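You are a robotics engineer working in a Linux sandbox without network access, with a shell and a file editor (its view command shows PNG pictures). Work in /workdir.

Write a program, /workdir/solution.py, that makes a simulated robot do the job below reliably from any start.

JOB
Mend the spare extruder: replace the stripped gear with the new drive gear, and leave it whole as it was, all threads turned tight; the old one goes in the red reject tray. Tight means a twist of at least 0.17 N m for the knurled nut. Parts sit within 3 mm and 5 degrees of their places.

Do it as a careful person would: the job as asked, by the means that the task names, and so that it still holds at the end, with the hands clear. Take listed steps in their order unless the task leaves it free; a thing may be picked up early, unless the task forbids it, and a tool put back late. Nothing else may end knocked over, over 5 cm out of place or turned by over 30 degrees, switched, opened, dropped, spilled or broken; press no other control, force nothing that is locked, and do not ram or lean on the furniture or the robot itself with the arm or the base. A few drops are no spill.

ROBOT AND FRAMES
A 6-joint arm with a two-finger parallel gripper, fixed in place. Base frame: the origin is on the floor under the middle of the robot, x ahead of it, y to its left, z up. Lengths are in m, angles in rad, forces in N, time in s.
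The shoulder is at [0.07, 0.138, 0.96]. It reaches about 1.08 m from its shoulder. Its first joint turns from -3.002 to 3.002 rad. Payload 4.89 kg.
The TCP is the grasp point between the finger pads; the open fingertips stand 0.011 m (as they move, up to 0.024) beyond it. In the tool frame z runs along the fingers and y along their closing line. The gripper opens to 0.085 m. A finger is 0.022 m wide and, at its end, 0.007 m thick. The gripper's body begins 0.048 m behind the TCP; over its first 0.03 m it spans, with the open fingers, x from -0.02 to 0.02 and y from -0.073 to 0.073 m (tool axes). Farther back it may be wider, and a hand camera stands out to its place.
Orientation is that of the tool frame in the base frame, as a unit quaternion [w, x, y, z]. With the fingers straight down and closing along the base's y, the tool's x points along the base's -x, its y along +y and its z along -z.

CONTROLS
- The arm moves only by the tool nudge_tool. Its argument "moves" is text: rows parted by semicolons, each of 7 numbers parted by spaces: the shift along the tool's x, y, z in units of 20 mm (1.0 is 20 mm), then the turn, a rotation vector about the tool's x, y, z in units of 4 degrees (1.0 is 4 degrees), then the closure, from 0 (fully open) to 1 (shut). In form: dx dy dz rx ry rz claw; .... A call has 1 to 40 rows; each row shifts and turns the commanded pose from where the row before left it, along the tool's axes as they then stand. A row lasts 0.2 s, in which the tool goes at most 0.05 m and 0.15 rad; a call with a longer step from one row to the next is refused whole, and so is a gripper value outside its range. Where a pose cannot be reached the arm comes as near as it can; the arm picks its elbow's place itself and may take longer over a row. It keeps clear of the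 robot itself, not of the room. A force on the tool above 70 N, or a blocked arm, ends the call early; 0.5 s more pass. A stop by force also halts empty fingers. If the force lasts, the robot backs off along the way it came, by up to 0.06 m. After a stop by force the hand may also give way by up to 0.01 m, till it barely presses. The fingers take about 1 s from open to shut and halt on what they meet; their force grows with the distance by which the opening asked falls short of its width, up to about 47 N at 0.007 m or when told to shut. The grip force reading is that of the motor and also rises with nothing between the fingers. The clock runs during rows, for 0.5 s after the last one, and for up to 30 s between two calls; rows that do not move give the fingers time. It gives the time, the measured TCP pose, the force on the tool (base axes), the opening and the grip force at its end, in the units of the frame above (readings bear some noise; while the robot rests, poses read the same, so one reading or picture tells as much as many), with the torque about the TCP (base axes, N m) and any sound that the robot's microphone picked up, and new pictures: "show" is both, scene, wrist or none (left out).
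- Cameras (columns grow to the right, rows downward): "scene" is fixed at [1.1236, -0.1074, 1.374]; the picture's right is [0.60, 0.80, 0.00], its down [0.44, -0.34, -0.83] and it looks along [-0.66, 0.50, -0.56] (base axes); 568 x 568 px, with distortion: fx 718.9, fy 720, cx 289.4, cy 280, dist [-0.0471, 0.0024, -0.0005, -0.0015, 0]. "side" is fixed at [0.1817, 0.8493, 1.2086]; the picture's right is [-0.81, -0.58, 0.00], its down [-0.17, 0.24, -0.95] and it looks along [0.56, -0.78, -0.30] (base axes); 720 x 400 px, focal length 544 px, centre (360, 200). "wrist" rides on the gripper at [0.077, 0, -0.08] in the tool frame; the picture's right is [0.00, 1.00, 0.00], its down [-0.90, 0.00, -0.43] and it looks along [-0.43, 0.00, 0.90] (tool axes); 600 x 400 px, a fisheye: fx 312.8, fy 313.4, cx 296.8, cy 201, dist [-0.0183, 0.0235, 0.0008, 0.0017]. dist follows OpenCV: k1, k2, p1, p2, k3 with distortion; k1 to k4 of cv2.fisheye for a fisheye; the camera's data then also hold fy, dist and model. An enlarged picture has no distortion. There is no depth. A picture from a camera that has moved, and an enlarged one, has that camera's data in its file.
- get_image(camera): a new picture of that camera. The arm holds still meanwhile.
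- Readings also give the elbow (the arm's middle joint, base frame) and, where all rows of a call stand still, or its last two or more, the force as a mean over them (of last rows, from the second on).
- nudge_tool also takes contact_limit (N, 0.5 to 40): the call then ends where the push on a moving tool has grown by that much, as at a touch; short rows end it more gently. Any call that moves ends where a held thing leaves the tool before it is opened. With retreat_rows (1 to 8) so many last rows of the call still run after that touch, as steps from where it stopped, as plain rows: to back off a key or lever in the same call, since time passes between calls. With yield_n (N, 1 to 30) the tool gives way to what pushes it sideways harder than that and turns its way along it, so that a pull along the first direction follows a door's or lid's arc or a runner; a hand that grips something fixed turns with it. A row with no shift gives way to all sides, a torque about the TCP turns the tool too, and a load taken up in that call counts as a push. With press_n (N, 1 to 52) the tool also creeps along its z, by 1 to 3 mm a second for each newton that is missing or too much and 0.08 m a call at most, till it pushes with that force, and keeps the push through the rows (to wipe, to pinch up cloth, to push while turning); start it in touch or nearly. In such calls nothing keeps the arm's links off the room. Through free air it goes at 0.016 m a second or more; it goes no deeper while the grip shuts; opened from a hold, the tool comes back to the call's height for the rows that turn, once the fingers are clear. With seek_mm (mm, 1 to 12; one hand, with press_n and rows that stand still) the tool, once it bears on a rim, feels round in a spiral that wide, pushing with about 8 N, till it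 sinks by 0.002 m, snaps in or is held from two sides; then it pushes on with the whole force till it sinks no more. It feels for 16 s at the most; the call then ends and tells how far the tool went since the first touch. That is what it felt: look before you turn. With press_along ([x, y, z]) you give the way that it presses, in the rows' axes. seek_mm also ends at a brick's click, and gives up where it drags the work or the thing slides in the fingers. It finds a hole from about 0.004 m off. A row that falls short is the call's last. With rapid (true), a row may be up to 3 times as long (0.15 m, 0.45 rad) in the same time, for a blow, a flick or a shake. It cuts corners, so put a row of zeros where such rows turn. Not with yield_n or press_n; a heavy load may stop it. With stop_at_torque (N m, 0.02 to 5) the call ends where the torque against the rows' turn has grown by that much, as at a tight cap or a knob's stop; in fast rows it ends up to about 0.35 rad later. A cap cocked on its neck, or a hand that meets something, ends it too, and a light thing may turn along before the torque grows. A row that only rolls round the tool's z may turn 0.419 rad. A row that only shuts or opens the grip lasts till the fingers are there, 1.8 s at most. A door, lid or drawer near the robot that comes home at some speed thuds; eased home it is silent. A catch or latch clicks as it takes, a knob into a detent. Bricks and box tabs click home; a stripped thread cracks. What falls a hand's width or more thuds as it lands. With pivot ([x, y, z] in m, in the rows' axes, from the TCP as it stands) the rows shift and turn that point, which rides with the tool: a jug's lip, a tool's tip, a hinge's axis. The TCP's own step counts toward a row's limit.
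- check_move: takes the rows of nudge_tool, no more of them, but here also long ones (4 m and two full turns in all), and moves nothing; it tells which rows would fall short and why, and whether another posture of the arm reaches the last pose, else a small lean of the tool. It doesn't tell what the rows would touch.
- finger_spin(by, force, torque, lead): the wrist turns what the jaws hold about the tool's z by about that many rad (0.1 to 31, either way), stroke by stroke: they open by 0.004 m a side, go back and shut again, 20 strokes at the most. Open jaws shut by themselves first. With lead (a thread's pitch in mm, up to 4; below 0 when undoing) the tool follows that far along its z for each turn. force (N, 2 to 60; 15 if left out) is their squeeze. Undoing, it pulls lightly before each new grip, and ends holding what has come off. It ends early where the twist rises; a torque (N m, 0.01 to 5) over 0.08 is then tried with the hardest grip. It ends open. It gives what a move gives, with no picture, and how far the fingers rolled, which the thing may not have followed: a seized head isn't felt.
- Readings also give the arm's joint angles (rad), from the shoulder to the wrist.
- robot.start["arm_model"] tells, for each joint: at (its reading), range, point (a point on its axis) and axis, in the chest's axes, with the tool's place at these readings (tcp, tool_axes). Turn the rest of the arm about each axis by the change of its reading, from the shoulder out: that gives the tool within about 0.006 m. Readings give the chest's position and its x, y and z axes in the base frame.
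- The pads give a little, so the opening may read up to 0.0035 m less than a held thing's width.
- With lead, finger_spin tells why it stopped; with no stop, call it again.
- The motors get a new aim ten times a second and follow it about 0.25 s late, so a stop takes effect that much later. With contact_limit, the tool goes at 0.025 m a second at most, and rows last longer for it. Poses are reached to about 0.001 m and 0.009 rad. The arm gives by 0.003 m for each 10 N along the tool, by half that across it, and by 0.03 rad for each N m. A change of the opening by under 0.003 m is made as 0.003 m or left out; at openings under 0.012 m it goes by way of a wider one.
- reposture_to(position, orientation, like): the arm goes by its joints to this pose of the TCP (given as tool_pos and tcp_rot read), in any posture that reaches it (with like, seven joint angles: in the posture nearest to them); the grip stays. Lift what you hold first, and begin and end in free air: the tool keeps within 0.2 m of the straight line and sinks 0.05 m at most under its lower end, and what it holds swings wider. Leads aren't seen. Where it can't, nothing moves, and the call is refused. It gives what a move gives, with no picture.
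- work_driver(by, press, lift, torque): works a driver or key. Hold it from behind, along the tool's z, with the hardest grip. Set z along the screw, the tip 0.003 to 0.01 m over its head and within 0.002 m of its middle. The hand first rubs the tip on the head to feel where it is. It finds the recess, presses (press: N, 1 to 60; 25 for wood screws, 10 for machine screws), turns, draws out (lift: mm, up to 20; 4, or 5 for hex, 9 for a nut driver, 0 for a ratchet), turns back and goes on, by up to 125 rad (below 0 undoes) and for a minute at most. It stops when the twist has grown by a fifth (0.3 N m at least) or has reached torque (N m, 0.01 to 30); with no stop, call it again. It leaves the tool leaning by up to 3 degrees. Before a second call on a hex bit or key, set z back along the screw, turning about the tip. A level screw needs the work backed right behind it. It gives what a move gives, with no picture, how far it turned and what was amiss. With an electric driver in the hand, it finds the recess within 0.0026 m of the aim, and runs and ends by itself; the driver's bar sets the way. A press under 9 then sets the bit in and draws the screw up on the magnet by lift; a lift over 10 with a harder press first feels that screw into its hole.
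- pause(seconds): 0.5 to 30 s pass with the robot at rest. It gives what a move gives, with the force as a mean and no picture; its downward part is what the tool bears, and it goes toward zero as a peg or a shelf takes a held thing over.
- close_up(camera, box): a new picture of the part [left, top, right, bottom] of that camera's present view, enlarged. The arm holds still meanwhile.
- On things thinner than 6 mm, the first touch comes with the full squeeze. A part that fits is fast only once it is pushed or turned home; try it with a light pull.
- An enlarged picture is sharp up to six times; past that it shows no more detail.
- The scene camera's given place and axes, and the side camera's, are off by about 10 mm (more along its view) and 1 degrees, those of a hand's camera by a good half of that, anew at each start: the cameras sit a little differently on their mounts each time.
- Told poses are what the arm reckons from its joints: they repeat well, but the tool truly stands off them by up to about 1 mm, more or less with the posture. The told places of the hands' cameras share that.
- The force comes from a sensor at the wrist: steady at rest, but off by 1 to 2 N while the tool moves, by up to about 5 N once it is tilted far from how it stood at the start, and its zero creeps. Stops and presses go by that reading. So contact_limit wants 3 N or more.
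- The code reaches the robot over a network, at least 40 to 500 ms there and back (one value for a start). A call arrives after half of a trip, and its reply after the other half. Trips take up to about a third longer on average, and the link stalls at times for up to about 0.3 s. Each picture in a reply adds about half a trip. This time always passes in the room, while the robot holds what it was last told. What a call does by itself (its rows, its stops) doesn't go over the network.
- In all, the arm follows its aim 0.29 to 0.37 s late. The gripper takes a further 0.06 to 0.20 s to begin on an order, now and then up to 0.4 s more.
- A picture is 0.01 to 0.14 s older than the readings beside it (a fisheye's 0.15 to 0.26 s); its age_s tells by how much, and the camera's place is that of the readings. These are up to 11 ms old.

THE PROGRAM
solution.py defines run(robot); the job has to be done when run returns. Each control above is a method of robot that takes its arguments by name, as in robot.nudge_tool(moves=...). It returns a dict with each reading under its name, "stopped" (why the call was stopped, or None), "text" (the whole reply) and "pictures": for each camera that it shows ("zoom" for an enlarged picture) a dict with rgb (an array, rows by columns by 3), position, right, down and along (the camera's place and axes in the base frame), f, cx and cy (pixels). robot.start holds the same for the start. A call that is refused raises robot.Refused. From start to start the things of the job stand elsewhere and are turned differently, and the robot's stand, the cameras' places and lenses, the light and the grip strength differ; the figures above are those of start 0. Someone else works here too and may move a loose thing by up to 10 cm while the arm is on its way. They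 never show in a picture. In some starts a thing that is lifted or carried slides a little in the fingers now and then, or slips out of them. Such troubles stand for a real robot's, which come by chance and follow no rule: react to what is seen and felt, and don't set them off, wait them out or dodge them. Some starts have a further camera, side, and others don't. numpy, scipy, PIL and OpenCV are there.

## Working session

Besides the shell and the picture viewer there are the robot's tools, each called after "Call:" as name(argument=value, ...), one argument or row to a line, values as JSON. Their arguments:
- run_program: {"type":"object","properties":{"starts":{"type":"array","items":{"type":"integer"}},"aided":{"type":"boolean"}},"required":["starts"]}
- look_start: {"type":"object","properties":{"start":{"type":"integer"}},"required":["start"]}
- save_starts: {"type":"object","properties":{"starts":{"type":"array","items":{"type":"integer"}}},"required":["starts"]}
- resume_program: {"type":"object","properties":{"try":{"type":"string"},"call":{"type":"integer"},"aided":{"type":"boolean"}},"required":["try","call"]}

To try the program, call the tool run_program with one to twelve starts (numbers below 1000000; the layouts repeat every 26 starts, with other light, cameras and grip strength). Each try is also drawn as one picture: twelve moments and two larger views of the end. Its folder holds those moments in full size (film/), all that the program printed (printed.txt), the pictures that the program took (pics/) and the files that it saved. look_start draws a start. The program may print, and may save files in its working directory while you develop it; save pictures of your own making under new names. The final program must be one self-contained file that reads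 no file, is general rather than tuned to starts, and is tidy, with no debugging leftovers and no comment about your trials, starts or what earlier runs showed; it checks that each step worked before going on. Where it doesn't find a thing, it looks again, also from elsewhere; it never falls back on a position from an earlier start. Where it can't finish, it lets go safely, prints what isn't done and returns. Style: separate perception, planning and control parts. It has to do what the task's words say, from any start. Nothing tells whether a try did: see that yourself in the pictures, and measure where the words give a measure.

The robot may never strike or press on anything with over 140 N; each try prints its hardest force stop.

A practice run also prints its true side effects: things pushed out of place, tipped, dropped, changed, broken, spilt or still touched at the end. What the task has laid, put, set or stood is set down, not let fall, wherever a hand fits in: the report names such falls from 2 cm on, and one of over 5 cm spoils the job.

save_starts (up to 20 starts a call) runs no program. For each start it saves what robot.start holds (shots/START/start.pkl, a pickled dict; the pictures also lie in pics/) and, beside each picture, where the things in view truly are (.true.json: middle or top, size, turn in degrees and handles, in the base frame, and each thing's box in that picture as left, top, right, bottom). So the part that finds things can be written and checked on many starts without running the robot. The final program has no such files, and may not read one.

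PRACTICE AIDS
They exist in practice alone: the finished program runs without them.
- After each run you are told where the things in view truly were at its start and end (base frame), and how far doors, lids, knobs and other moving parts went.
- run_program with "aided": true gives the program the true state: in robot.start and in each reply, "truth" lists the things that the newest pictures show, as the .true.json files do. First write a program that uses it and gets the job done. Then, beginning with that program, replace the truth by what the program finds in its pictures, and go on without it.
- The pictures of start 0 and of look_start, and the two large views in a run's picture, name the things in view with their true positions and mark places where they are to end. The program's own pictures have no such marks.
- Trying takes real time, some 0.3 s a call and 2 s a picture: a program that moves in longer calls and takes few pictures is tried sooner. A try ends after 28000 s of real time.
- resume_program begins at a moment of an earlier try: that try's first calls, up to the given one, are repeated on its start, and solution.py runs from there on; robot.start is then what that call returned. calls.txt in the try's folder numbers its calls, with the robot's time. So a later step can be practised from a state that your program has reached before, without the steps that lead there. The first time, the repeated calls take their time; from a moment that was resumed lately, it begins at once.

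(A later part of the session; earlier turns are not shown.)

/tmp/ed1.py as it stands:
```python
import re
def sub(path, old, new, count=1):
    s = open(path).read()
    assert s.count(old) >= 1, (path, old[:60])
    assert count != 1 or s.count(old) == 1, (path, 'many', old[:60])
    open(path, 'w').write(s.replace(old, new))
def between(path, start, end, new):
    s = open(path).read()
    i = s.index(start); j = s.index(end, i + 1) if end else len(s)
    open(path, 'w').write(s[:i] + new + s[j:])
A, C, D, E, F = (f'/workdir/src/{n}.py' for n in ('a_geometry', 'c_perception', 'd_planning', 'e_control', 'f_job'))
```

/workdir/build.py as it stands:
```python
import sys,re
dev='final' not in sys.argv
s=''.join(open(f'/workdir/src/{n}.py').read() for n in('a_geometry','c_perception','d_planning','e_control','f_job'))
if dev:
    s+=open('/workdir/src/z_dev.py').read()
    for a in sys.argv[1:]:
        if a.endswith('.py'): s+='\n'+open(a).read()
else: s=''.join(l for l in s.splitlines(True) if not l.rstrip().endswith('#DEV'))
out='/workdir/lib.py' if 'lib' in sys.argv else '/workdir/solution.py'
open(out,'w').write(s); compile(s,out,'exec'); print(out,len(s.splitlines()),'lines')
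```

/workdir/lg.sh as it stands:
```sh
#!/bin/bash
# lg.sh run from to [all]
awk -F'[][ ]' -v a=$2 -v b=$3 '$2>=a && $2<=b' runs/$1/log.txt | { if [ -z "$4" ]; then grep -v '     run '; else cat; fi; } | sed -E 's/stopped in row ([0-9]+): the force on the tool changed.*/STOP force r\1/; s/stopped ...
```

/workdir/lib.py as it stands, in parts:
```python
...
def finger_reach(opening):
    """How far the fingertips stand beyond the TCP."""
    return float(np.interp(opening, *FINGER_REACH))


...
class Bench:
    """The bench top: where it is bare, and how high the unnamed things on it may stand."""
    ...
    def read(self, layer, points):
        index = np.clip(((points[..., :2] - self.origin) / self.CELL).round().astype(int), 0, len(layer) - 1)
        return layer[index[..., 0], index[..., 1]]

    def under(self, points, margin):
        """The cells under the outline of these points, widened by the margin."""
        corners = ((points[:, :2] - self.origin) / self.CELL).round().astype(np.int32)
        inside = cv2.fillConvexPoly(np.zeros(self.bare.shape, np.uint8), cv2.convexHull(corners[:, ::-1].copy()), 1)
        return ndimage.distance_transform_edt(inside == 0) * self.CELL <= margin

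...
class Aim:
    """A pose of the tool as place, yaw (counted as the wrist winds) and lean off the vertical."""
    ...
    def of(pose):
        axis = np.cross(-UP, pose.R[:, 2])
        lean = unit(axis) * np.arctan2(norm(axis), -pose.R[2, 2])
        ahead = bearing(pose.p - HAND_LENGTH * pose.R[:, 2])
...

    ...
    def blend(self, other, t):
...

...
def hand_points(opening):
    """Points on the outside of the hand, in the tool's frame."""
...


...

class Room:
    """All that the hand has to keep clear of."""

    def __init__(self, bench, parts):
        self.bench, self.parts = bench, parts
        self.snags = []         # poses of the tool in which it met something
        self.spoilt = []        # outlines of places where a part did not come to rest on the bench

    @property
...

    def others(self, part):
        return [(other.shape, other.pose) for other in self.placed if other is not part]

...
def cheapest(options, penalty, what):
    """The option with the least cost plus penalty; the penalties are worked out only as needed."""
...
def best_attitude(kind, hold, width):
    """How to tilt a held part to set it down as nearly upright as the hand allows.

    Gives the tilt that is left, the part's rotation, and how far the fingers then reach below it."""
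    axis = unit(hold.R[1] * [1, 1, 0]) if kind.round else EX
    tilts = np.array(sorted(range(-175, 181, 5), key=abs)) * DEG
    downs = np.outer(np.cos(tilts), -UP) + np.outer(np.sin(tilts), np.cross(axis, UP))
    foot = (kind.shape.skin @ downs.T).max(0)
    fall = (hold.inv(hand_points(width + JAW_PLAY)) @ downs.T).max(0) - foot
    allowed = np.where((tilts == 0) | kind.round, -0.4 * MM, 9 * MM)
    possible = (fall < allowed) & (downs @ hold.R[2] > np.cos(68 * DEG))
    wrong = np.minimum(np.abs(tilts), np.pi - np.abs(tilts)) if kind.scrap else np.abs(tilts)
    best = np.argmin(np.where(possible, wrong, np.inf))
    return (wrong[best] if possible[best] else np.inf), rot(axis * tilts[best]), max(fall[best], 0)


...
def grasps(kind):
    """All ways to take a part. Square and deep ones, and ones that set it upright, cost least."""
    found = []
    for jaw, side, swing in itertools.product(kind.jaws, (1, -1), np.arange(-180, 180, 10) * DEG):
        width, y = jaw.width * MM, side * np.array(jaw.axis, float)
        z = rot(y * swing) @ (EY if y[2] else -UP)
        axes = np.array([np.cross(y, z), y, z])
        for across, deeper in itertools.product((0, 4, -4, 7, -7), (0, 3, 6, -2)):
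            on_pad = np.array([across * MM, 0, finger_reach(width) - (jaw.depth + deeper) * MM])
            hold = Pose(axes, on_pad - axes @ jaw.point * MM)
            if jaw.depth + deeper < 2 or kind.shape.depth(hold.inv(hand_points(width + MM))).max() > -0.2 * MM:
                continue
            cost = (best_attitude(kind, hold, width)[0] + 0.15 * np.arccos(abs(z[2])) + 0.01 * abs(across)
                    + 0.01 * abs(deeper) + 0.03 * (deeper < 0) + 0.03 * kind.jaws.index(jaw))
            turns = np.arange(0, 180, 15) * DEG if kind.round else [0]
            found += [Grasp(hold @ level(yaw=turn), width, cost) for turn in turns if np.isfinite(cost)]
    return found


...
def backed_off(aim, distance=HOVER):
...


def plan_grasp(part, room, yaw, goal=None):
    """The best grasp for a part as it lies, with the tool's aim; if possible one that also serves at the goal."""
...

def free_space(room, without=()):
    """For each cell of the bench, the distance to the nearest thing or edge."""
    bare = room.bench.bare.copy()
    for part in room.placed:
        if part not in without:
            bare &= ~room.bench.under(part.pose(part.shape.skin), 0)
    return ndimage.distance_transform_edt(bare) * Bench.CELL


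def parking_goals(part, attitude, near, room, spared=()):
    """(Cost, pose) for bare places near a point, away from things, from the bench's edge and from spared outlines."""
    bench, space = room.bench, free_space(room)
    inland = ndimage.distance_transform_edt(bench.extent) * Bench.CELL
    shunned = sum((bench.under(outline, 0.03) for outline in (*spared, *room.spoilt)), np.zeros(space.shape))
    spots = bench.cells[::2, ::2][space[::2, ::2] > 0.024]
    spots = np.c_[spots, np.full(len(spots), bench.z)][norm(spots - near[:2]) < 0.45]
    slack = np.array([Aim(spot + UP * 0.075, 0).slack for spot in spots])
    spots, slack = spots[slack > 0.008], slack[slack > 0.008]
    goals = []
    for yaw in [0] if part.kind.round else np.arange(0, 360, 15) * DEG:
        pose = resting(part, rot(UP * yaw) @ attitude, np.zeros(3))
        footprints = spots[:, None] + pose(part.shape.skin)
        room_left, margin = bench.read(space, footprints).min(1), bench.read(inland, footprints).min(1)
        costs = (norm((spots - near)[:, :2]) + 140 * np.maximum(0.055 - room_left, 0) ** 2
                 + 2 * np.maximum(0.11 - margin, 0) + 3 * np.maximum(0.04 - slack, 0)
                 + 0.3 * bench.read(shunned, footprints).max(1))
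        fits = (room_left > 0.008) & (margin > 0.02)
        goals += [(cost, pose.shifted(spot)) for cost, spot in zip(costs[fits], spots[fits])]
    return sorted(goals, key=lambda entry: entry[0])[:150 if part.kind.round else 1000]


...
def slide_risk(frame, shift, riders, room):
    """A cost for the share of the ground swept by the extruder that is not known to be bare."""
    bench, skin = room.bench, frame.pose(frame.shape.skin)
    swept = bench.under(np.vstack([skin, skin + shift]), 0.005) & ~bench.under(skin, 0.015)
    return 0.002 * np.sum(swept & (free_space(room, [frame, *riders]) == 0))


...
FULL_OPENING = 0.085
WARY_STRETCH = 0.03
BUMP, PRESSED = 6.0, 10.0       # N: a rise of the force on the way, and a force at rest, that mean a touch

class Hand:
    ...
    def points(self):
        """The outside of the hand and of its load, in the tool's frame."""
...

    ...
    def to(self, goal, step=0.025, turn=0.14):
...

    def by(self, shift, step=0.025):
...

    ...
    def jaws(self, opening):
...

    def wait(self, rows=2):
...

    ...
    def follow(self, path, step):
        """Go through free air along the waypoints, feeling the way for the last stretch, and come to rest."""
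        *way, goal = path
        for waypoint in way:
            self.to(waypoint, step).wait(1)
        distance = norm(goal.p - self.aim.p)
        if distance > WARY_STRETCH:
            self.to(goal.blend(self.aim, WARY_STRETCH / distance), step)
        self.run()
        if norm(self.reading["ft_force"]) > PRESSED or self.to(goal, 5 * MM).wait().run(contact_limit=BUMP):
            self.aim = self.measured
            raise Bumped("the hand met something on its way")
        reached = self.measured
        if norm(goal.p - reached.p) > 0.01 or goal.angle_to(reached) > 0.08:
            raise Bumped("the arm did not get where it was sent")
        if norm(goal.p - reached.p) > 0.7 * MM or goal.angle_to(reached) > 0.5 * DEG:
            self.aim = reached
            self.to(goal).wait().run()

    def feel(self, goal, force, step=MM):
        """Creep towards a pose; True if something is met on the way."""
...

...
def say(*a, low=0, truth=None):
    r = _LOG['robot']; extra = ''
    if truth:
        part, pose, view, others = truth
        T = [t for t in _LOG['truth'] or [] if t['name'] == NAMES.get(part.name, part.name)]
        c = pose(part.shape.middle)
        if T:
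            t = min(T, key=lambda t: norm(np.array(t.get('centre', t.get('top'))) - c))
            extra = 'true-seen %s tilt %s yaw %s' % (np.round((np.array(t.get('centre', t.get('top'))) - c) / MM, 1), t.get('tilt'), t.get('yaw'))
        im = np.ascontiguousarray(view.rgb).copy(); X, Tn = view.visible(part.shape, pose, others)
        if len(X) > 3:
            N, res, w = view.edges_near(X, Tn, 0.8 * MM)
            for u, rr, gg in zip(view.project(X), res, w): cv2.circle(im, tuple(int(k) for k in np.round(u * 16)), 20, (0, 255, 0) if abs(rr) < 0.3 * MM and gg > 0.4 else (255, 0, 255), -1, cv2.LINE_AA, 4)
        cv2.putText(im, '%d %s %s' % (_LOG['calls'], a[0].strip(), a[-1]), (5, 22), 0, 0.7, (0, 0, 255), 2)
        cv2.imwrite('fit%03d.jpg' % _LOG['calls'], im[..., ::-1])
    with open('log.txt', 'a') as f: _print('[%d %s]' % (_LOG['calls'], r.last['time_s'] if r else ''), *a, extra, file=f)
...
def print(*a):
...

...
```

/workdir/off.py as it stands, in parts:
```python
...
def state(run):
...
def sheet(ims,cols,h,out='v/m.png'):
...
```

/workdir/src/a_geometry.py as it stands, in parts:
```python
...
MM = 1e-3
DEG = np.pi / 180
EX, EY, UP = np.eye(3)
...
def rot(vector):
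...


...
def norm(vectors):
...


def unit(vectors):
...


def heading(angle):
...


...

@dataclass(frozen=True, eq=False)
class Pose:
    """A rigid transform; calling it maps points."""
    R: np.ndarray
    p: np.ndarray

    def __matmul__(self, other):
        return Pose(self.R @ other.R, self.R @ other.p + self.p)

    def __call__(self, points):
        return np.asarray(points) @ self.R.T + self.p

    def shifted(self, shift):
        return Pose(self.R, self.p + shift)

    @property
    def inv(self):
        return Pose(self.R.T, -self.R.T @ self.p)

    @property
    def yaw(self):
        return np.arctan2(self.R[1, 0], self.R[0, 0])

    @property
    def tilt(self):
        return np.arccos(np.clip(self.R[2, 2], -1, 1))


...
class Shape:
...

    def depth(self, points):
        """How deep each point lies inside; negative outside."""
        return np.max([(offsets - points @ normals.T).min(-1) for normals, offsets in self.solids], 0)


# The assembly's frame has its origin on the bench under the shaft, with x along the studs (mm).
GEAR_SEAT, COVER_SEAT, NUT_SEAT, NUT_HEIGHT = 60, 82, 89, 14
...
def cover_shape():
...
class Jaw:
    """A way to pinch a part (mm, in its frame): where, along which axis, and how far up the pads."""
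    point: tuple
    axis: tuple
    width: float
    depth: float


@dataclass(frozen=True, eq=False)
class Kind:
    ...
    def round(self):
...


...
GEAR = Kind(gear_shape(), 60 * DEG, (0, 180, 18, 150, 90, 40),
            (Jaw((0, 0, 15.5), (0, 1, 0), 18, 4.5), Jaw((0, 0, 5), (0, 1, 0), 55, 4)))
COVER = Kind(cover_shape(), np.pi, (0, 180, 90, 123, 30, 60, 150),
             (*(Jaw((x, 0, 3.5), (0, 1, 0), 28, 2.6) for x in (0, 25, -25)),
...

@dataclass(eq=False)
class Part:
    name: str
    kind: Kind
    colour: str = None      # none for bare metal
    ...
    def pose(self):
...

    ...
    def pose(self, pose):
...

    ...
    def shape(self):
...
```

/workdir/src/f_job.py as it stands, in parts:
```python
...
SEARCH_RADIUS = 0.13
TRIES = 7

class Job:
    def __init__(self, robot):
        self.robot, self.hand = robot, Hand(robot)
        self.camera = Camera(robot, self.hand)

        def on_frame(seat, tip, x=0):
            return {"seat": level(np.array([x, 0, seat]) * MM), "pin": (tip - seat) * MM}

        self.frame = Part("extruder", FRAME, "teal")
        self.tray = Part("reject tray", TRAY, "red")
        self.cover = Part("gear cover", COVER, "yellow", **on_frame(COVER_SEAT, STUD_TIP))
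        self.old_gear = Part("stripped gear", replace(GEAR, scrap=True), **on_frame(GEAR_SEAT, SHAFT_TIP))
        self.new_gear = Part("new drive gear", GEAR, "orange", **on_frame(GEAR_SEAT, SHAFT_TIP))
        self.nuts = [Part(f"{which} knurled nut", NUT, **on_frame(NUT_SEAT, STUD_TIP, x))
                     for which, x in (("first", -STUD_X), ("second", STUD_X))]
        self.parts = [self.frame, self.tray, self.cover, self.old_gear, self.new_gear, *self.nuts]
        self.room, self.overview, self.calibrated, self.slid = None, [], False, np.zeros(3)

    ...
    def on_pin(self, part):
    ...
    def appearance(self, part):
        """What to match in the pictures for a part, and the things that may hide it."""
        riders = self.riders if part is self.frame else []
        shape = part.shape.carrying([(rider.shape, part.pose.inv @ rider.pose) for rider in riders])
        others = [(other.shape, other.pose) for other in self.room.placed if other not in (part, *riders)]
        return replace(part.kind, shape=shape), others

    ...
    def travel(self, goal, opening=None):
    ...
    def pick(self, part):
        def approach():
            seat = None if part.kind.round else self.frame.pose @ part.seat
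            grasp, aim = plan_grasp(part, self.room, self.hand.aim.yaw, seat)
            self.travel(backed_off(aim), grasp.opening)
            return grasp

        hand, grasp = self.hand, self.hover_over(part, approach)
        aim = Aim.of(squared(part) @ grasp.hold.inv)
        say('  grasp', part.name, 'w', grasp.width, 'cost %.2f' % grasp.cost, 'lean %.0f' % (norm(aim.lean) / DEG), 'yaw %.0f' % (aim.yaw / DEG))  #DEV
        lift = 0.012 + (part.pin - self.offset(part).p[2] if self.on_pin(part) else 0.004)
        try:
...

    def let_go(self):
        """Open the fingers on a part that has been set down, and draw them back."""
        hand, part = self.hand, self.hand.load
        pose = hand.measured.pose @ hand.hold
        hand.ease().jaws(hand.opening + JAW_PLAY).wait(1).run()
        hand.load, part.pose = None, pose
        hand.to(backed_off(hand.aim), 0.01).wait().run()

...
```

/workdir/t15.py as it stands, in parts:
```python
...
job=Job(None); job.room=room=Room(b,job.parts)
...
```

```bash
cd /workdir; for s in 103 81 92 80; do echo "-- $s"; ./lg.sh 031_start$s 140 600 | grep -E "find gear|grasp|laid|PRINT" | sed -E 's/\] \[[^]]*\]/]/; s/true-seen/ts/; s/gear cover //' | cut -c1-120 | grep -v "lean 0 yaw" | awk '!/0\.9[01]/'; done; ./lg.sh 031_start92 280 312 all | grep -v roll | cut -c1-165; ls runs/031_start92/fit{28,29,30}*.jpg runs/031_start80/fit1[5-8]*.jpg
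```

```text
-- 103
[151 377.8] PRINT While trying to take off the cover: injected at 0.34 
[172 411.6] find [0.747 0.568 0.828] tilt 0.5 0.75 ts [-0.3 0.7 0.7] tilt 0 yaw 13.0
[176 419.4] grasp w 0.0254 cost 0.12 lean 1 yaw 103 
[202 460.7] grasp w 0.028 cost 0.00 lean 1 yaw -17 
[208 472.3] PRINT While trying to take off the cover: injected at 0.46 
[229 505.6] find [0.758 0.581 0.828] tilt 1.6 0.72 ts [-0.1 0.5 0. ] tilt 0 yaw -39.0
[233 513.8] grasp w 0.028 cost 0.00 lean 2 yaw -39 
[265 567.7] PRINT While trying to take off the cover: injected at 0.57 
[286 601.2] find [0.709 0.54 0.828] tilt 1.1 0.73 ts [-0.7 0.3 1.3] tilt 0 yaw -14.0
[291 610.3] grasp w 0.0254 cost 0.12 lean 1 yaw 76 
[317 652.7] grasp w 0.028 cost 0.00 lean 1 yaw -17 
[323 664.2] PRINT While trying to take off the cover: injected at 0.23 
[347 701.2] find [0.769 0.533 0.828] tilt 0.9 0.75 ts [-0.6 0.8 0.4] tilt 0 yaw -23.0
[352 711.7] grasp w 0.028 cost 0.06 lean 1 yaw -23 
[384 764.8] PRINT While trying to take off the cover: injected at 0.12 
[461 888.2] grasp w 0.028 cost 0.00 lean 2 yaw -17 
[471 907.4] laid height 0.7 
[500 954.4] PRINT The extruder is mended. 
-- 81
[151 417.0] PRINT While trying to take off the cover: injected at 0.63 
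[174 461.5] find [0.772 0.339 0.838] tilt 13.7 0.69 ts [0.4 0.4 0.3] tilt 13 yaw -99.0
[177 469.6] grasp w 0.028 cost 0.00 lean 14 yaw 80 
[187 490.9] laid height 1.4 
[220 553.9] grasp w 0.028 cost 0.00 lean 1 yaw 128 
[226 568.9] PRINT While trying to take off the cover: injected at 0.40 
[250 614.6] find [0.76 0.258 0.828] tilt 1.2 0.70 ts [ 0.3 -0.4 0.5] tilt 0 yaw -133.0
[254 623.4] grasp w 0.0254 cost 0.09 lean 1 yaw -44 
[286 689.3] PRINT While trying to take off the cover: injected at 0.29 
[310 735.8] find [0.924 0.255 0.838] tilt 90.2 0.66 ts [ 0.1 -0. 0.1] tilt 90 yaw -38.0
[315 748.0] grasp w 0.0254 cost 0.66 lean 10 yaw 52 
[326 776.9] laid height -0.0 
[336 795.3] find [0.685 0.497 0.831] tilt 0.9 0.72 ts [-0.3 -0.4 1.3] tilt 0 yaw -149.0
[340 804.1] grasp w 0.0254 cost 0.09 lean 1 yaw -60 
[371 872.0] PRINT While trying to take off the cover: injected at 0.51 
[395 917.9] find [0.791 0.313 0.838] tilt 11.6 0.71 ts [ 0.1 -0.5 1. ] tilt 11 yaw -93.0
[398 926.3] grasp w 0.028 cost 0.00 lean 12 yaw 87 
[408 948.5] laid height 0.2 
[441 1010.7] grasp w 0.028 cost 0.00 lean 1 yaw 128 
[447 1024.3] PRINT While trying to take off the cover: injected at 0.18 
[470 1068.2] find [0.978 0.246 0.828] tilt 0.3 0.73 ts [-0.9 0. 0.5] tilt 0 yaw -56.0
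[474 1076.6] grasp w 0.0254 cost 0.19 lean 10 yaw 34 
[509 1144.2] PRINT The extruder is mended. 
-- 92
[146 356.6] PRINT While trying to take off the cover: injected at 0.14 
[168 391.6] find [0.896 0.222 0.828] tilt 0.4 0.70 ts [-0.1 -0.1 0.2] tilt 0 yaw -21.0
[202 451.1] PRINT While trying to take off the cover: injected at 0.59 
[225 486.6] find [0.854 0.249 0.828] tilt 0.8 0.71 ts [ 0. 0.7 -0.6] tilt 0 yaw -9.0
[230 496.7] grasp w 0.0254 cost 0.09 lean 1 yaw 81 
[261 548.1] PRINT While trying to take off the cover: injected at 0.37 
[283 581.7] find [0.875 0.243 0.838] tilt 179.9 0.80 ts [ 0.2 0.8 -0.2] tilt 180 yaw 12.0
[296 607.6] PRINT While trying to take off the cover: the hand met something on its way 
[303 622.6] PRINT While trying to take off the cover: the hand met something on its way 
[307 627.9] PRINT While trying to take off the cover: stopped in row 1: the held thing left the tool; the commanded pose
[312 637.0] PRINT Not done: take off the cover; fit the cover; arm; take off the cover; fit the cover; arm; take off the
-- 80
[145 340.6] PRINT While trying to take off the cover: injected at 0.38 
[181 390.8] find [0.856 0.296 0.838] tilt 120.5 0.69 ts [-0.2 0.5 -0.3] tilt 121 yaw -64.0
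[181 390.8] PRINT While trying to take off the cover: no way to take the 
[189 408.2] PRINT While trying to take off the cover: no way to take the 
[197 420.9] PRINT While trying to take off the cover: no way to take the 
[202 431.7] PRINT Not done: take off the cover; fit the cover; arm; take off the cover; fit the cover; arm; take off the
[281 580.3] run 10 {'cl': 6.0} 580.3 [0.8746, 0.2435, 0.9173] e [-0.4 0.2 0.1] yaw 6.3 F [0.3, 0.8, 0.4] Tz 0.01 w 0.0853 0.0 
[282 581.7] run 3 581.7 [0.8746, 0.2435, 0.9172] e [-0.4 0.2 0. ] yaw 5.7 F [0.6, 1.2, 0.8] Tz 0.01 w 0.0853 0.1 
[283 581.7] find gear cover [0.875 0.243 0.838] [0.8758 0.2432 0.8366] tilt 179.9 0.80 true-seen [ 0.2 0.8 -0.2] tilt 180 yaw 12.0
[284 585.5] run 1 585.5 [0.8751, 0.2436, 0.9173] e [0.1 0.3 0.1] yaw 5.8 F [-0.2, 0.8, 0.0] Tz 0.0 w 0.0377 0.1 
[285 587.0] run 3 587.0 [0.8516, 0.2378, 0.8995] e [ 0.1 -0.1 0.1] yaw 11.9 F [-0.3, 0.8, 0.6] Tz 0.01 w 0.0377 0.0 
[286 589.0] run 6 {'cl': 6.0} 589.0 [0.8516, 0.2379, 0.884] e [ 0.1 0. -0.4] yaw 11.9 F [-0.4, 0.2, 0.9] Tz 0.01 w 0.0377 0.0 
[287 590.4] run 3 590.4 [0.8515, 0.2379, 0.8841] e [ 0. 0. -0.3] yaw 12.4 F [-0.1, 0.8, 0.3] Tz 0.01 w 0.0377 0.1 
[288 590.4] confirm gear cover [-0. 0.1 0. ] 0.81 true-seen [ 0.3 0.7 -0.2] tilt 180 yaw 12.0
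[288 590.4] grasp gear cover w 0.028 cost 2.24 lean 0 yaw 12 
[289 593.1] run 8 {'cl': 8} 593.1 [0.8515, 0.2374, 0.8552] e [ 0.1 -0.6 0.8] yaw 12.4 F [0.0, 1.1, 2.1] Tz 0.01 w 0.0377 0.1 
[290 595.0] run 2 595.0 [0.8514, 0.2373, 0.8547] e [ 0. -0.7 0.3] yaw 12.4 F [-0.8, 0.8, 1.8] Tz 0.0 w 0.0281 42.7 
[291 596.8] run 5 {'cl': 12} 596.8 [0.8511, 0.2376, 0.8699] e [-0.3 -0.4 -0.5] yaw 12.4 F [0.1, 0.6, -0.7] Tz -0.01 w 0.0281 42.8 
[292 596.8] in hand: firm [-0.3 0.12 -0. ] 0.76 slid [-0.62 0.13 0.42] tip -0.3 0.76 
[292 596.8] hold gear cover 0.76 true-seen [-0.9 -0.1 0.5] tilt 180 yaw 13.0
[293 600.8] run 13 600.8 [0.7998, 0.3142, 0.8911] e [ 0.3 -0.6 0.4] yaw 29.8 F [-1.0, 1.6, 0.2] Tz 0.04 w 0.0281 42.8 
[294 602.8] run 6 {'cl': 6.0} 602.8 [0.7999, 0.3144, 0.8756] e [ 0.4 -0.4 -0.1] yaw 30.3 F [-1.1, 1.4, 0.0] Tz 0.05 w 0.0281 42.5 
[295 602.8] in hand: firm [0.08 0.05 0. ] 0.70 slid [-0.36 0.14 0.84] tip -0.2 0.74 
[295 602.8] hold gear cover 0.74 true-seen [ 0. -0.8 0.8] tilt 125 yaw 30.0
[296 607.6] run 17 {'cl': 6.0} 607.6 [0.8055, 0.3339, 0.876] e [-1.1 0.1 0.8] yaw 29.8 F [3.5, -1.8, -3.5] Tz -0.31 w 0.0281 42.1 STOP force r17
[296 607.6] PRINT While trying to take off the cover: the hand met something on its way 
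[297 609.6] run 6 {'cl': 15} 609.6 [0.7928, 0.3559, 0.8911] e [-0. -0.2 -0.5] yaw 29.8 F [3.9, -2.1, -3.8] Tz -0.34 w 0.0281 42.8 
[298 609.6] in hand: firm [ 0.08 -0.65 -0. ] 0.65 slid [-0.17 -0.66 0.41] tip -0.3 0.66 
[298 609.6] hold gear cover 0.65 true-seen [-1.7 0.7 0.9] tilt 122 yaw 30.0
[299 612.3] run 6 612.3 [0.7955, 0.3406, 0.8856] e [ 0.1 -0.3 0.1] yaw 29.9 F [0.9, 0.2, -0.8] Tz -0.06 w 0.0281 43.0 
[300 615.5] run 12 {'cl': 6.0} 615.5 [0.8002, 0.3127, 0.8759] e [-0. -0.4 0.7] yaw 30.2 F [-0.7, 1.7, 0.4] Tz 0.08 w 0.0281 42.7 
[301 616.9] run 3 616.9 [0.8, 0.3128, 0.8748] e [-0.2 -0.3 -0.4] yaw 30.5 F [-0.8, 1.0, -0.3] Tz 0.04 w 0.0281 42.5 
[302 616.9] in hand: firm [-0.21 0.72 0. ] 0.73 slid [-0.39 0.73 0.22] tip -0.2 0.74 
[302 616.9] hold gear cover 0.73 true-seen [-0.2 -0.4 0.5] tilt 120 yaw 31.0
[303 622.6] run 21 {'cl': 6.0} 622.6 [0.7967, 0.3269, 0.8752] e [-0.7 1.3 0. ] yaw 59.8 F [2.4, -1.2, -5.6] Tz -0.07 w 0.0281 42.2 STOP force r21
[303 622.6] PRINT While trying to take off the cover: the hand met something on its way 
[304 624.8] run 7 {'cl': 15} 624.8 [0.7742, 0.3401, 0.8904] e [-0.2 0. 0.1] yaw 59.8 F [3.1, -0.5, -4.8] Tz -0.2 w 0.0281 43.0 
[305 624.8] in hand: firm [ 0.25 -0.5 0. ] 0.69 slid [-0.09 -0.5 0.43] tip -0.2 0.69 
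[305 624.8] hold gear cover 0.69 true-seen [-0.5 -0.2 0.3] tilt 120 yaw 60.0
[306 627.2] run 5 627.2 [0.7803, 0.3328, 0.8868] e [-0.7 -0.3 0.3] yaw 52.2 F [1.1, 0.6, -1.8] Tz -0.1 w 0.0221 0.9 
[307 627.9] run 16 {'cl': 6.0} 627.9 [0.7804, 0.3327, 0.8867] e [-19.9 19.7 11.5] yaw 52.2 F [0.9, 0.4, -2.0] Tz -0.07 w 0.0 34.1 stopped in row 1: the held thing le
[307 627.9] PRINT While trying to take off the cover: stopped in row 1: the held thing left the tool; the commanded pose is now the measured one 
[308 629.3] run 1 629.3 [0.7804, 0.3326, 0.8868] e [ 0. -0.1 0.1] yaw 52.2 F [0.8, 0.6, -1.9] Tz -0.08 w 0.0299 0.0 
[309 631.8] run 8 631.8 [0.7803, 0.3323, 1.069] e [-0.1 -0.4 -0.3] yaw 20.3 F [-0.1, 0.8, -0.7] Tz -0.01 w 0.0299 0.1 
[310 634.2] run 8 {'cl': 6.0} 634.2 [0.7807, 0.3332, 1.0996] e [0.3 0.5 0.3] yaw 15.1 F [-0.4, 0.5, 0.3] Tz -0.01 w 0.0299 0.0 
[311 635.6] run 3 {'cl': 6.0} 635.6 [0.7808, 0.3321, 1.0991] e [ 0.4 -0.6 -0.2] yaw 15.2 F [-0.6, 1.4, 0.5] Tz 0.0 w 0.0299 0.0 
[312 637.0] run 3 637.0 [0.78, 0.3329, 1.0992] e [-0.4 0.2 -0.1] yaw 15.1 F [-0.1, 0.8, 0.3] Tz 0.0 w 0.0299 0.0 
[312 637.0] PRINT Not done: take off the cover; fit the cover; arm; take off the cover; fit the cover; arm; take off the cover; fit the cover 
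runs/031_start80/fit155.jpg
runs/031_start80/fit168.jpg
runs/031_start80/fit181.jpg
runs/031_start80/fit189.jpg
runs/031_start92/fit283.jpg
runs/031_start92/fit288.jpg
runs/031_start92/fit292.jpg
runs/031_start92/fit295.jpg
runs/031_start92/fit298.jpg
runs/031_start92/fit302.jpg
runs/031_start92/fit305.jpg
```

```bash
cd /workdir; ls runs/031_start92/film; grep -n "^29[5-7]\|^30[3-4]" runs/031_start92/calls.txt | cut -c1-200; python3 - <<'E'
import sys; sys.path.insert(0,'/workdir')
from off import *
fs=sorted(glob.glob('runs/031_start92/film/*'))
ims=[cv2.imread(f)[...,::-1] for f in ['runs/031_start92/fit295.jpg','runs/031_start92/fit298.jpg','runs/031_start92/fit305.jpg','runs/031_start80/fit181.jpg']+fs[-2:]]
sheet(ims,3,520)
E
```

```text
00_0s.png
01_24s.png
02_59s.png
03_87s.png
04_112s.png
05_141s.png
06_208s.png
07_267s.png
08_332s.png
09_414s.png
10_567s.png
11_637s.png
295:295 603.0 s close_up
296:296 607.6 s nudge_tool
297:297 609.6 s nudge_tool
303:303 622.6 s nudge_tool
304:304 624.8 s nudge_tool
```

View /workdir/v/m.png

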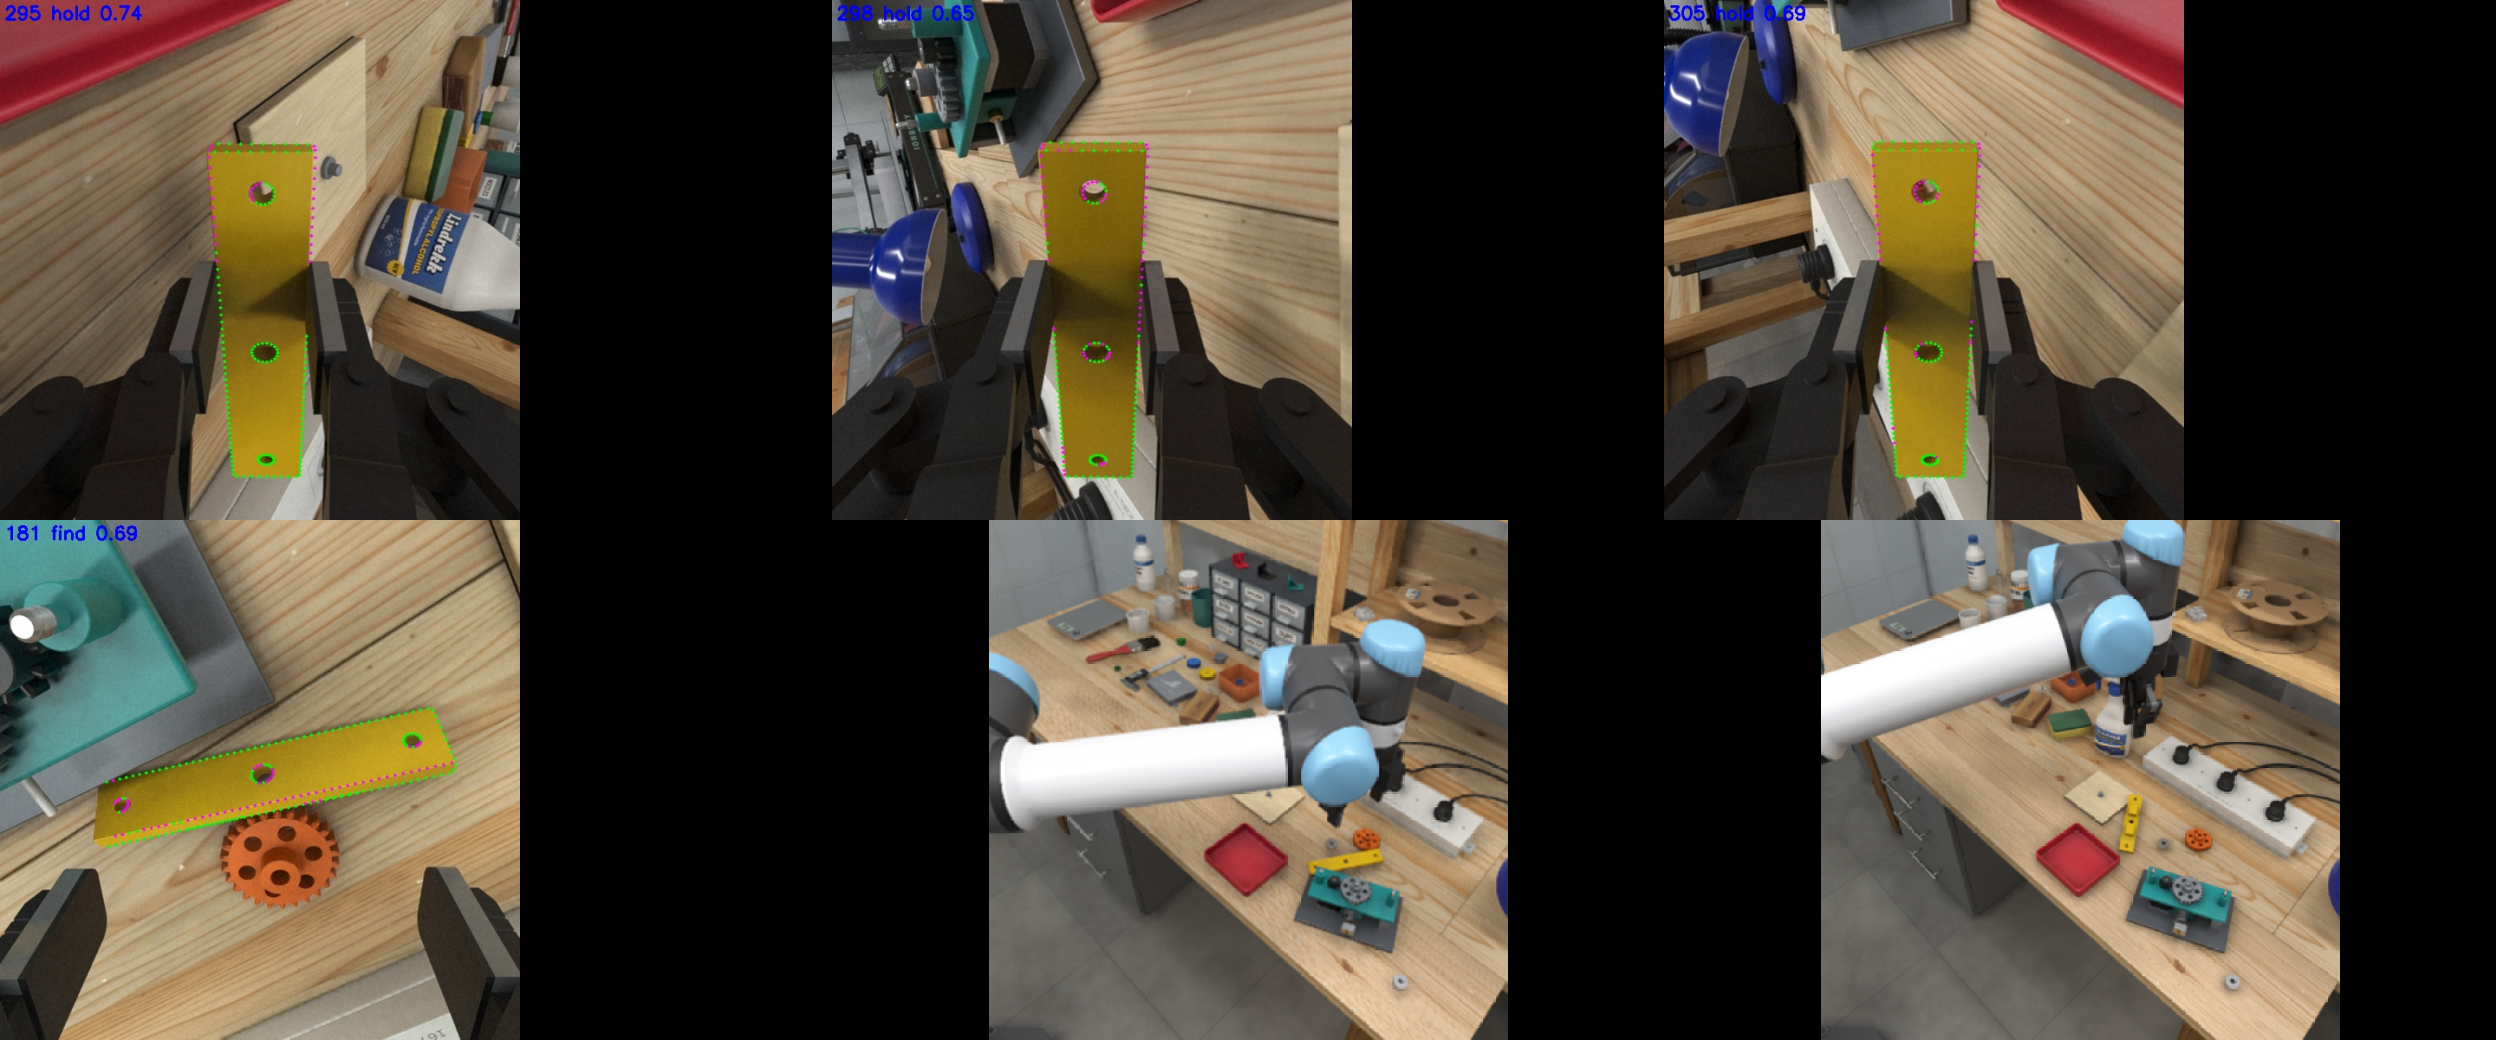

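```bash
cd /workdir; cat > /tmp/e8.py <<'E'
exec(open('/tmp/ed1.py').read())
between(A,"COVER = Kind(","\n\n@dataclass(eq=False)\nclass Part",'''COVER = Kind(cover_shape(), np.pi, (0, 180, 90, 122, 30, 60, 150), (
    Jaw((0, 0, 3.5), (0, 1, 0), 28, 2.6),
    *(jaw for x in (25, -25) for jaw in (
        Jaw((x, 0, 3.5), (0, 1, 0), 28, 2.6, 0.03),
        Jaw((x, 0, 12), (1, 0, 0), 25.4, 3.5, 0.09),
        Jaw((2 * x, 0, 3.5), (0, 1, 0), 28, 2.6, 0.2),
        Jaw((x, 0, 8.5), (0, 0, 1), 17, 2, 0.1),
        *(Jaw((x, 11.5 * side, 3.5), (0, 0, 1), 7, 2, 0.2) for side in (1, -1)),
        *(Jaw((x, 3.1 * side, 8.3), (0, 0.53 * side, -0.848), 25.6, 7.2, 0.2) for side in (1, -1))))))
''')
sub(A,'''    depth: float

''','''    depth: float
    cost: float = 0.0

''')
sub(A,"Jaw((0, 0, 5), (0, 1, 0), 55, 4)))","Jaw((0, 0, 5), (0, 1, 0), 55, 4, 0.03)))")
sub(D,'''        width, y = jaw.width * MM, side * np.array(jaw.axis, float)
        z = rot(y * swing) @ (EY if y[2] else -UP)
''','''        width, y = jaw.width * MM, side * unit(np.array(jaw.axis, float))
        z = rot(y * swing) @ (np.cross(y, EX) if y[2] else -UP)
''')
sub(D,"0.03 * (deeper < 0) + 0.03 * kind.jaws.index(jaw))","0.03 * (deeper < 0) + jaw.cost)")
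sub(D,"    best = np.argmin(np.where(possible, wrong, np.inf))","    best = np.argmin(np.where(possible, wrong + 0.1 * (tilts < 0), np.inf))")
sub(D,"def parking_goals(",'''def plan_drag(part, room, yaw):
    """Where to put the shut fingers on a hemmed-in part, and the shift that draws it into the open."""
    skin, space, rest = part.pose(part.shape.skin), free_space(room, [part]), room.without(part)
    shifts = [heading(turn) * length for turn in part.pose.yaw + np.arange(0, 360, 15) * DEG
              for length in (0.02, 0.04, 0.06, 0.08, 0.11)]
    options = []
    for shift in shifts:
        rubbing = max(rest.depth(skin + t * shift + UP * MM).max() for t in np.linspace(0.2, 1, 9))
        gap = -rest.depth(skin + shift + UP * 0.005, 0.05, bench=False).max()
        cost = (norm(shift) + 40 * max(rubbing, 0) + 5 * max(0.035 - gap, 0)
                + 0.3 * np.mean(room.bench.read(space, skin + shift) == 0))
        for along, turn, lean in itertools.product((0,) if part.kind.round else (0, 0.025, -0.025),
                                                   np.arange(0, 360, 30) * DEG, (0, 20 * DEG)):
            spot = part.pose(part.shape.middle + EX * along)
            spot[2] = skin[norm((skin - spot)[:, :2]) < 0.025, 2].max() + 4 * MM
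            aim = Aim(spot, part.pose.yaw + turn, np.cross(-UP, -unit(shift)) * lean)
            aim = Aim.of(backed_off(aim, finger_reach(0)).pose)
            options.append((cost + abs(along) + 0.2 * lean + 0.01 * abs(aim.yaw - yaw), (aim, shift)))

    def risk(option):
        aim, shift = option
        stations = (backed_off(aim), aim, aim.shifted(shift / 2), aim.shifted(shift))
        return sum(rest.risk(station.shifted(-UP * 4 * MM), hand_points(0), 2 * MM) for station in stations)

    return cheapest(options, risk, f"get at the {part.name}")


def parking_goals(''')
sub(D,'''    def depth(self, points):
        """How deep each point lies in the bench or a known part; negative in free air."""
        depth = self.bench.z - points[:, 2]
        for part in self.placed:
            near = norm(points - part.middle) < part.shape.radius + 0.02
''','''    def without(self, part):
        return replace(self, parts=[other for other in self.parts if other is not part])

    def depth(self, points):
        """How deep each point lies in the bench or a known part; negative in free air."""
        depth = self.bench.z - points[:, 2]
        for part in self.placed:
            near = norm(points - part.middle) < part.shape.radius + 0.02
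''')
between(D,"class Room:","    @property\n    def placed",'''@dataclass
class Room:
    """All that the hand has to keep clear of."""
    bench: Bench
    parts: list
    snags: list = field(default_factory=list)       # poses of the tool in which it met something
    spoilt: list = field(default_factory=list)      # outlines of places where a part did not come down to the bench

''')
sub(D,'''        gap = -rest.depth(skin + shift + UP * 0.005, 0.05, bench=False).max()
        cost = (norm(shift) + 40 * max(rubbing, 0) + 5 * max(0.035 - gap, 0)
                + 0.3 * np.mean(room.bench.read(space, skin + shift) == 0))
''','''        cramped = np.maximum(0.04 - room.bench.read(space, skin + shift), 0)
        cost = norm(shift) + 40 * max(rubbing, 0) + 4 * cramped.max() + 8 * cramped.mean()
''')
sub(D,"free_space(room, [part]), room.without(part)","free_space(room.without(part)), room.without(part)")
sub(D,'''    def without(self, part):
        return replace(self, parts=[other for other in self.parts if other is not part])''','''    def without(self, *parts):
        return replace(self, parts=[other for other in self.parts if other not in parts])''')
between(D,"def free_space(","def plan_drag(",'''def free_space(room):
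    """For each cell of the bench, the distance to the nearest thing or edge."""
    bare = room.bench.bare.copy()
    for part in room.placed:
        bare &= ~room.bench.under(part.pose(part.shape.skin), 0)
    return ndimage.distance_transform_edt(bare) * Bench.CELL


''')
sub(D,"(free_space(room, [frame, *riders]) == 0)","(free_space(room.without(frame, *riders)) == 0)")
sub(D,"        return [(other.shape, other.pose) for other in self.placed if other is not part]","        return [(other.shape, other.pose) for other in self.without(*parts).placed]")
sub(D,"    def others(self, part):","    def others(self, *parts):")
sub(F,'''        others = [(other.shape, other.pose) for other in self.room.placed if other not in (part, *riders)]
        return replace(part.kind, shape=shape), others''','''        return replace(part.kind, shape=shape), self.room.others(part, *riders)''')
sub(E,"WARY_STRETCH = 0.03\n","WARY_STRETCH, WARY_TURN = 0.03, 15 * DEG\n")
sub(E,'''        distance = norm(goal.p - self.aim.p)
        if distance > WARY_STRETCH:
            self.to(goal.blend(self.aim, WARY_STRETCH / distance), step)
''','''        stretches = max(norm(goal.p - self.aim.p) / WARY_STRETCH, norm(goal.lean - self.aim.lean) / WARY_TURN)
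        if stretches > 1:
            self.to(goal.blend(self.aim, 1 / stretches), step)
''')
sub(F,'''            grasp, aim = plan_grasp(part, self.room, self.hand.aim.yaw, seat)
            self.travel(backed_off(aim), grasp.opening)
''','''            try:
                grasp, aim = plan_grasp(part, self.room, self.hand.aim.yaw, seat)
            except Trouble:
                if not self.on_pin(part):
                    self.drag(part)
                raise
            self.travel(backed_off(aim), grasp.opening)
''')
sub(F,"    def let_go(self):",'''    def drag(self, part):
        """Draw a hemmed-in part into the open under the shut fingertips."""
        hand = self.hand
        aim, shift = plan_drag(part, self.room, hand.aim.yaw)
        say('  drag', np.round(shift / MM), 'lean %.0f' % (norm(aim.lean) / DEG))  #DEV
        self.travel(backed_off(aim), MM / 100)
        part.pose = None
        if hand.feel(aim.shifted(-UP * 0.018), 4, 2 * MM):
            start = hand.by(-UP * 0.7 * MM).aim
            hand.feel(start.shifted(shift), 12, 2 * MM)
            part.last = part.last.shifted(hand.aim.p - start.p)
        hand.to(backed_off(hand.aim), 0.01).wait().run()

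    def let_go(self):''')
sub(F,"TRIES = 7","TRIES = 10")
E
python3 /tmp/e8.py; python3 build.py lib; sed -i 's/123/122/g' t15.py; cat >> t15.py <<'E'
run='runs/031_start80'; mount,poses,b=state(run); job.room=room=Room(b,job.parts)
for p in job.parts: p.pose=poses.get(p.name)
t=time.time()
try: g,aim=plan_grasp(job.cover,room,0); print(g.width,g.cost,norm(aim.lean)/DEG)
except Trouble as e: print(e)
aim,shift=plan_drag(job.cover,room,0); print(job.cover.pose.inv(aim.p),job.cover.pose.R.T@shift,aim.lean/DEG,time.time()-t)
E
python3 t15.py
```

```text
/workdir/lib.py 2171 lines
[-39.7  70.7  -0.1]
up 70 w 25 cost 0.09 lean 0 risk 0.00 2.3s
up 82 w 28 cost 0.00 lean 0 risk 0.01 0.0s
up 110 w 28 cost 0.00 lean 0 risk 0.00 0.0s
inv 70 w 28 cost 2.38 lean 0 risk 0.00 0.4s
inv 82 w 28 cost 2.18 lean 0 risk 0.00 0.2s
inv 110 w 28 cost 2.18 lean 0 risk 0.00 0.2s
side 70 w 17 cost 0.77 lean 0 risk 0.01 0.7s
side 82 w 25 cost 0.63 lean 10 risk 0.01 0.5s
side 110 w 25 cost 0.63 lean 10 risk 0.01 0.5s
side2 70 w 25 cost 0.63 lean 10 risk 0.01 0.0s
side2 82 w 25 cost 0.63 lean 10 risk 0.01 0.0s
side2 110 w 17 cost 0.77 lean 0 risk 0.00 0.0s
lean 70 no way to take the gear cover 1.2s
lean 82 w 26 cost 1.71 lean 0 risk 0.00 0.6s
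lean 110 w 7 cost 1.03 lean 37 risk 0.02 0.4s
lean2 70 no way to take the gear cover 1.3s
lean2 82 w 26 cost 1.71 lean 0 risk 0.02 0.3s
lean2 110 w 26 cost 1.71 lean 0 risk 0.00 0.2s
0.0256 1.7808264907134475 1.4833123786623945
[ 0.00013251 -0.03828554 -0.01423066] [-1.99999111e-02 -5.13554012e-05 -3.02892124e-05] [ 0. -0.  0.] 1.2667300701141357
```

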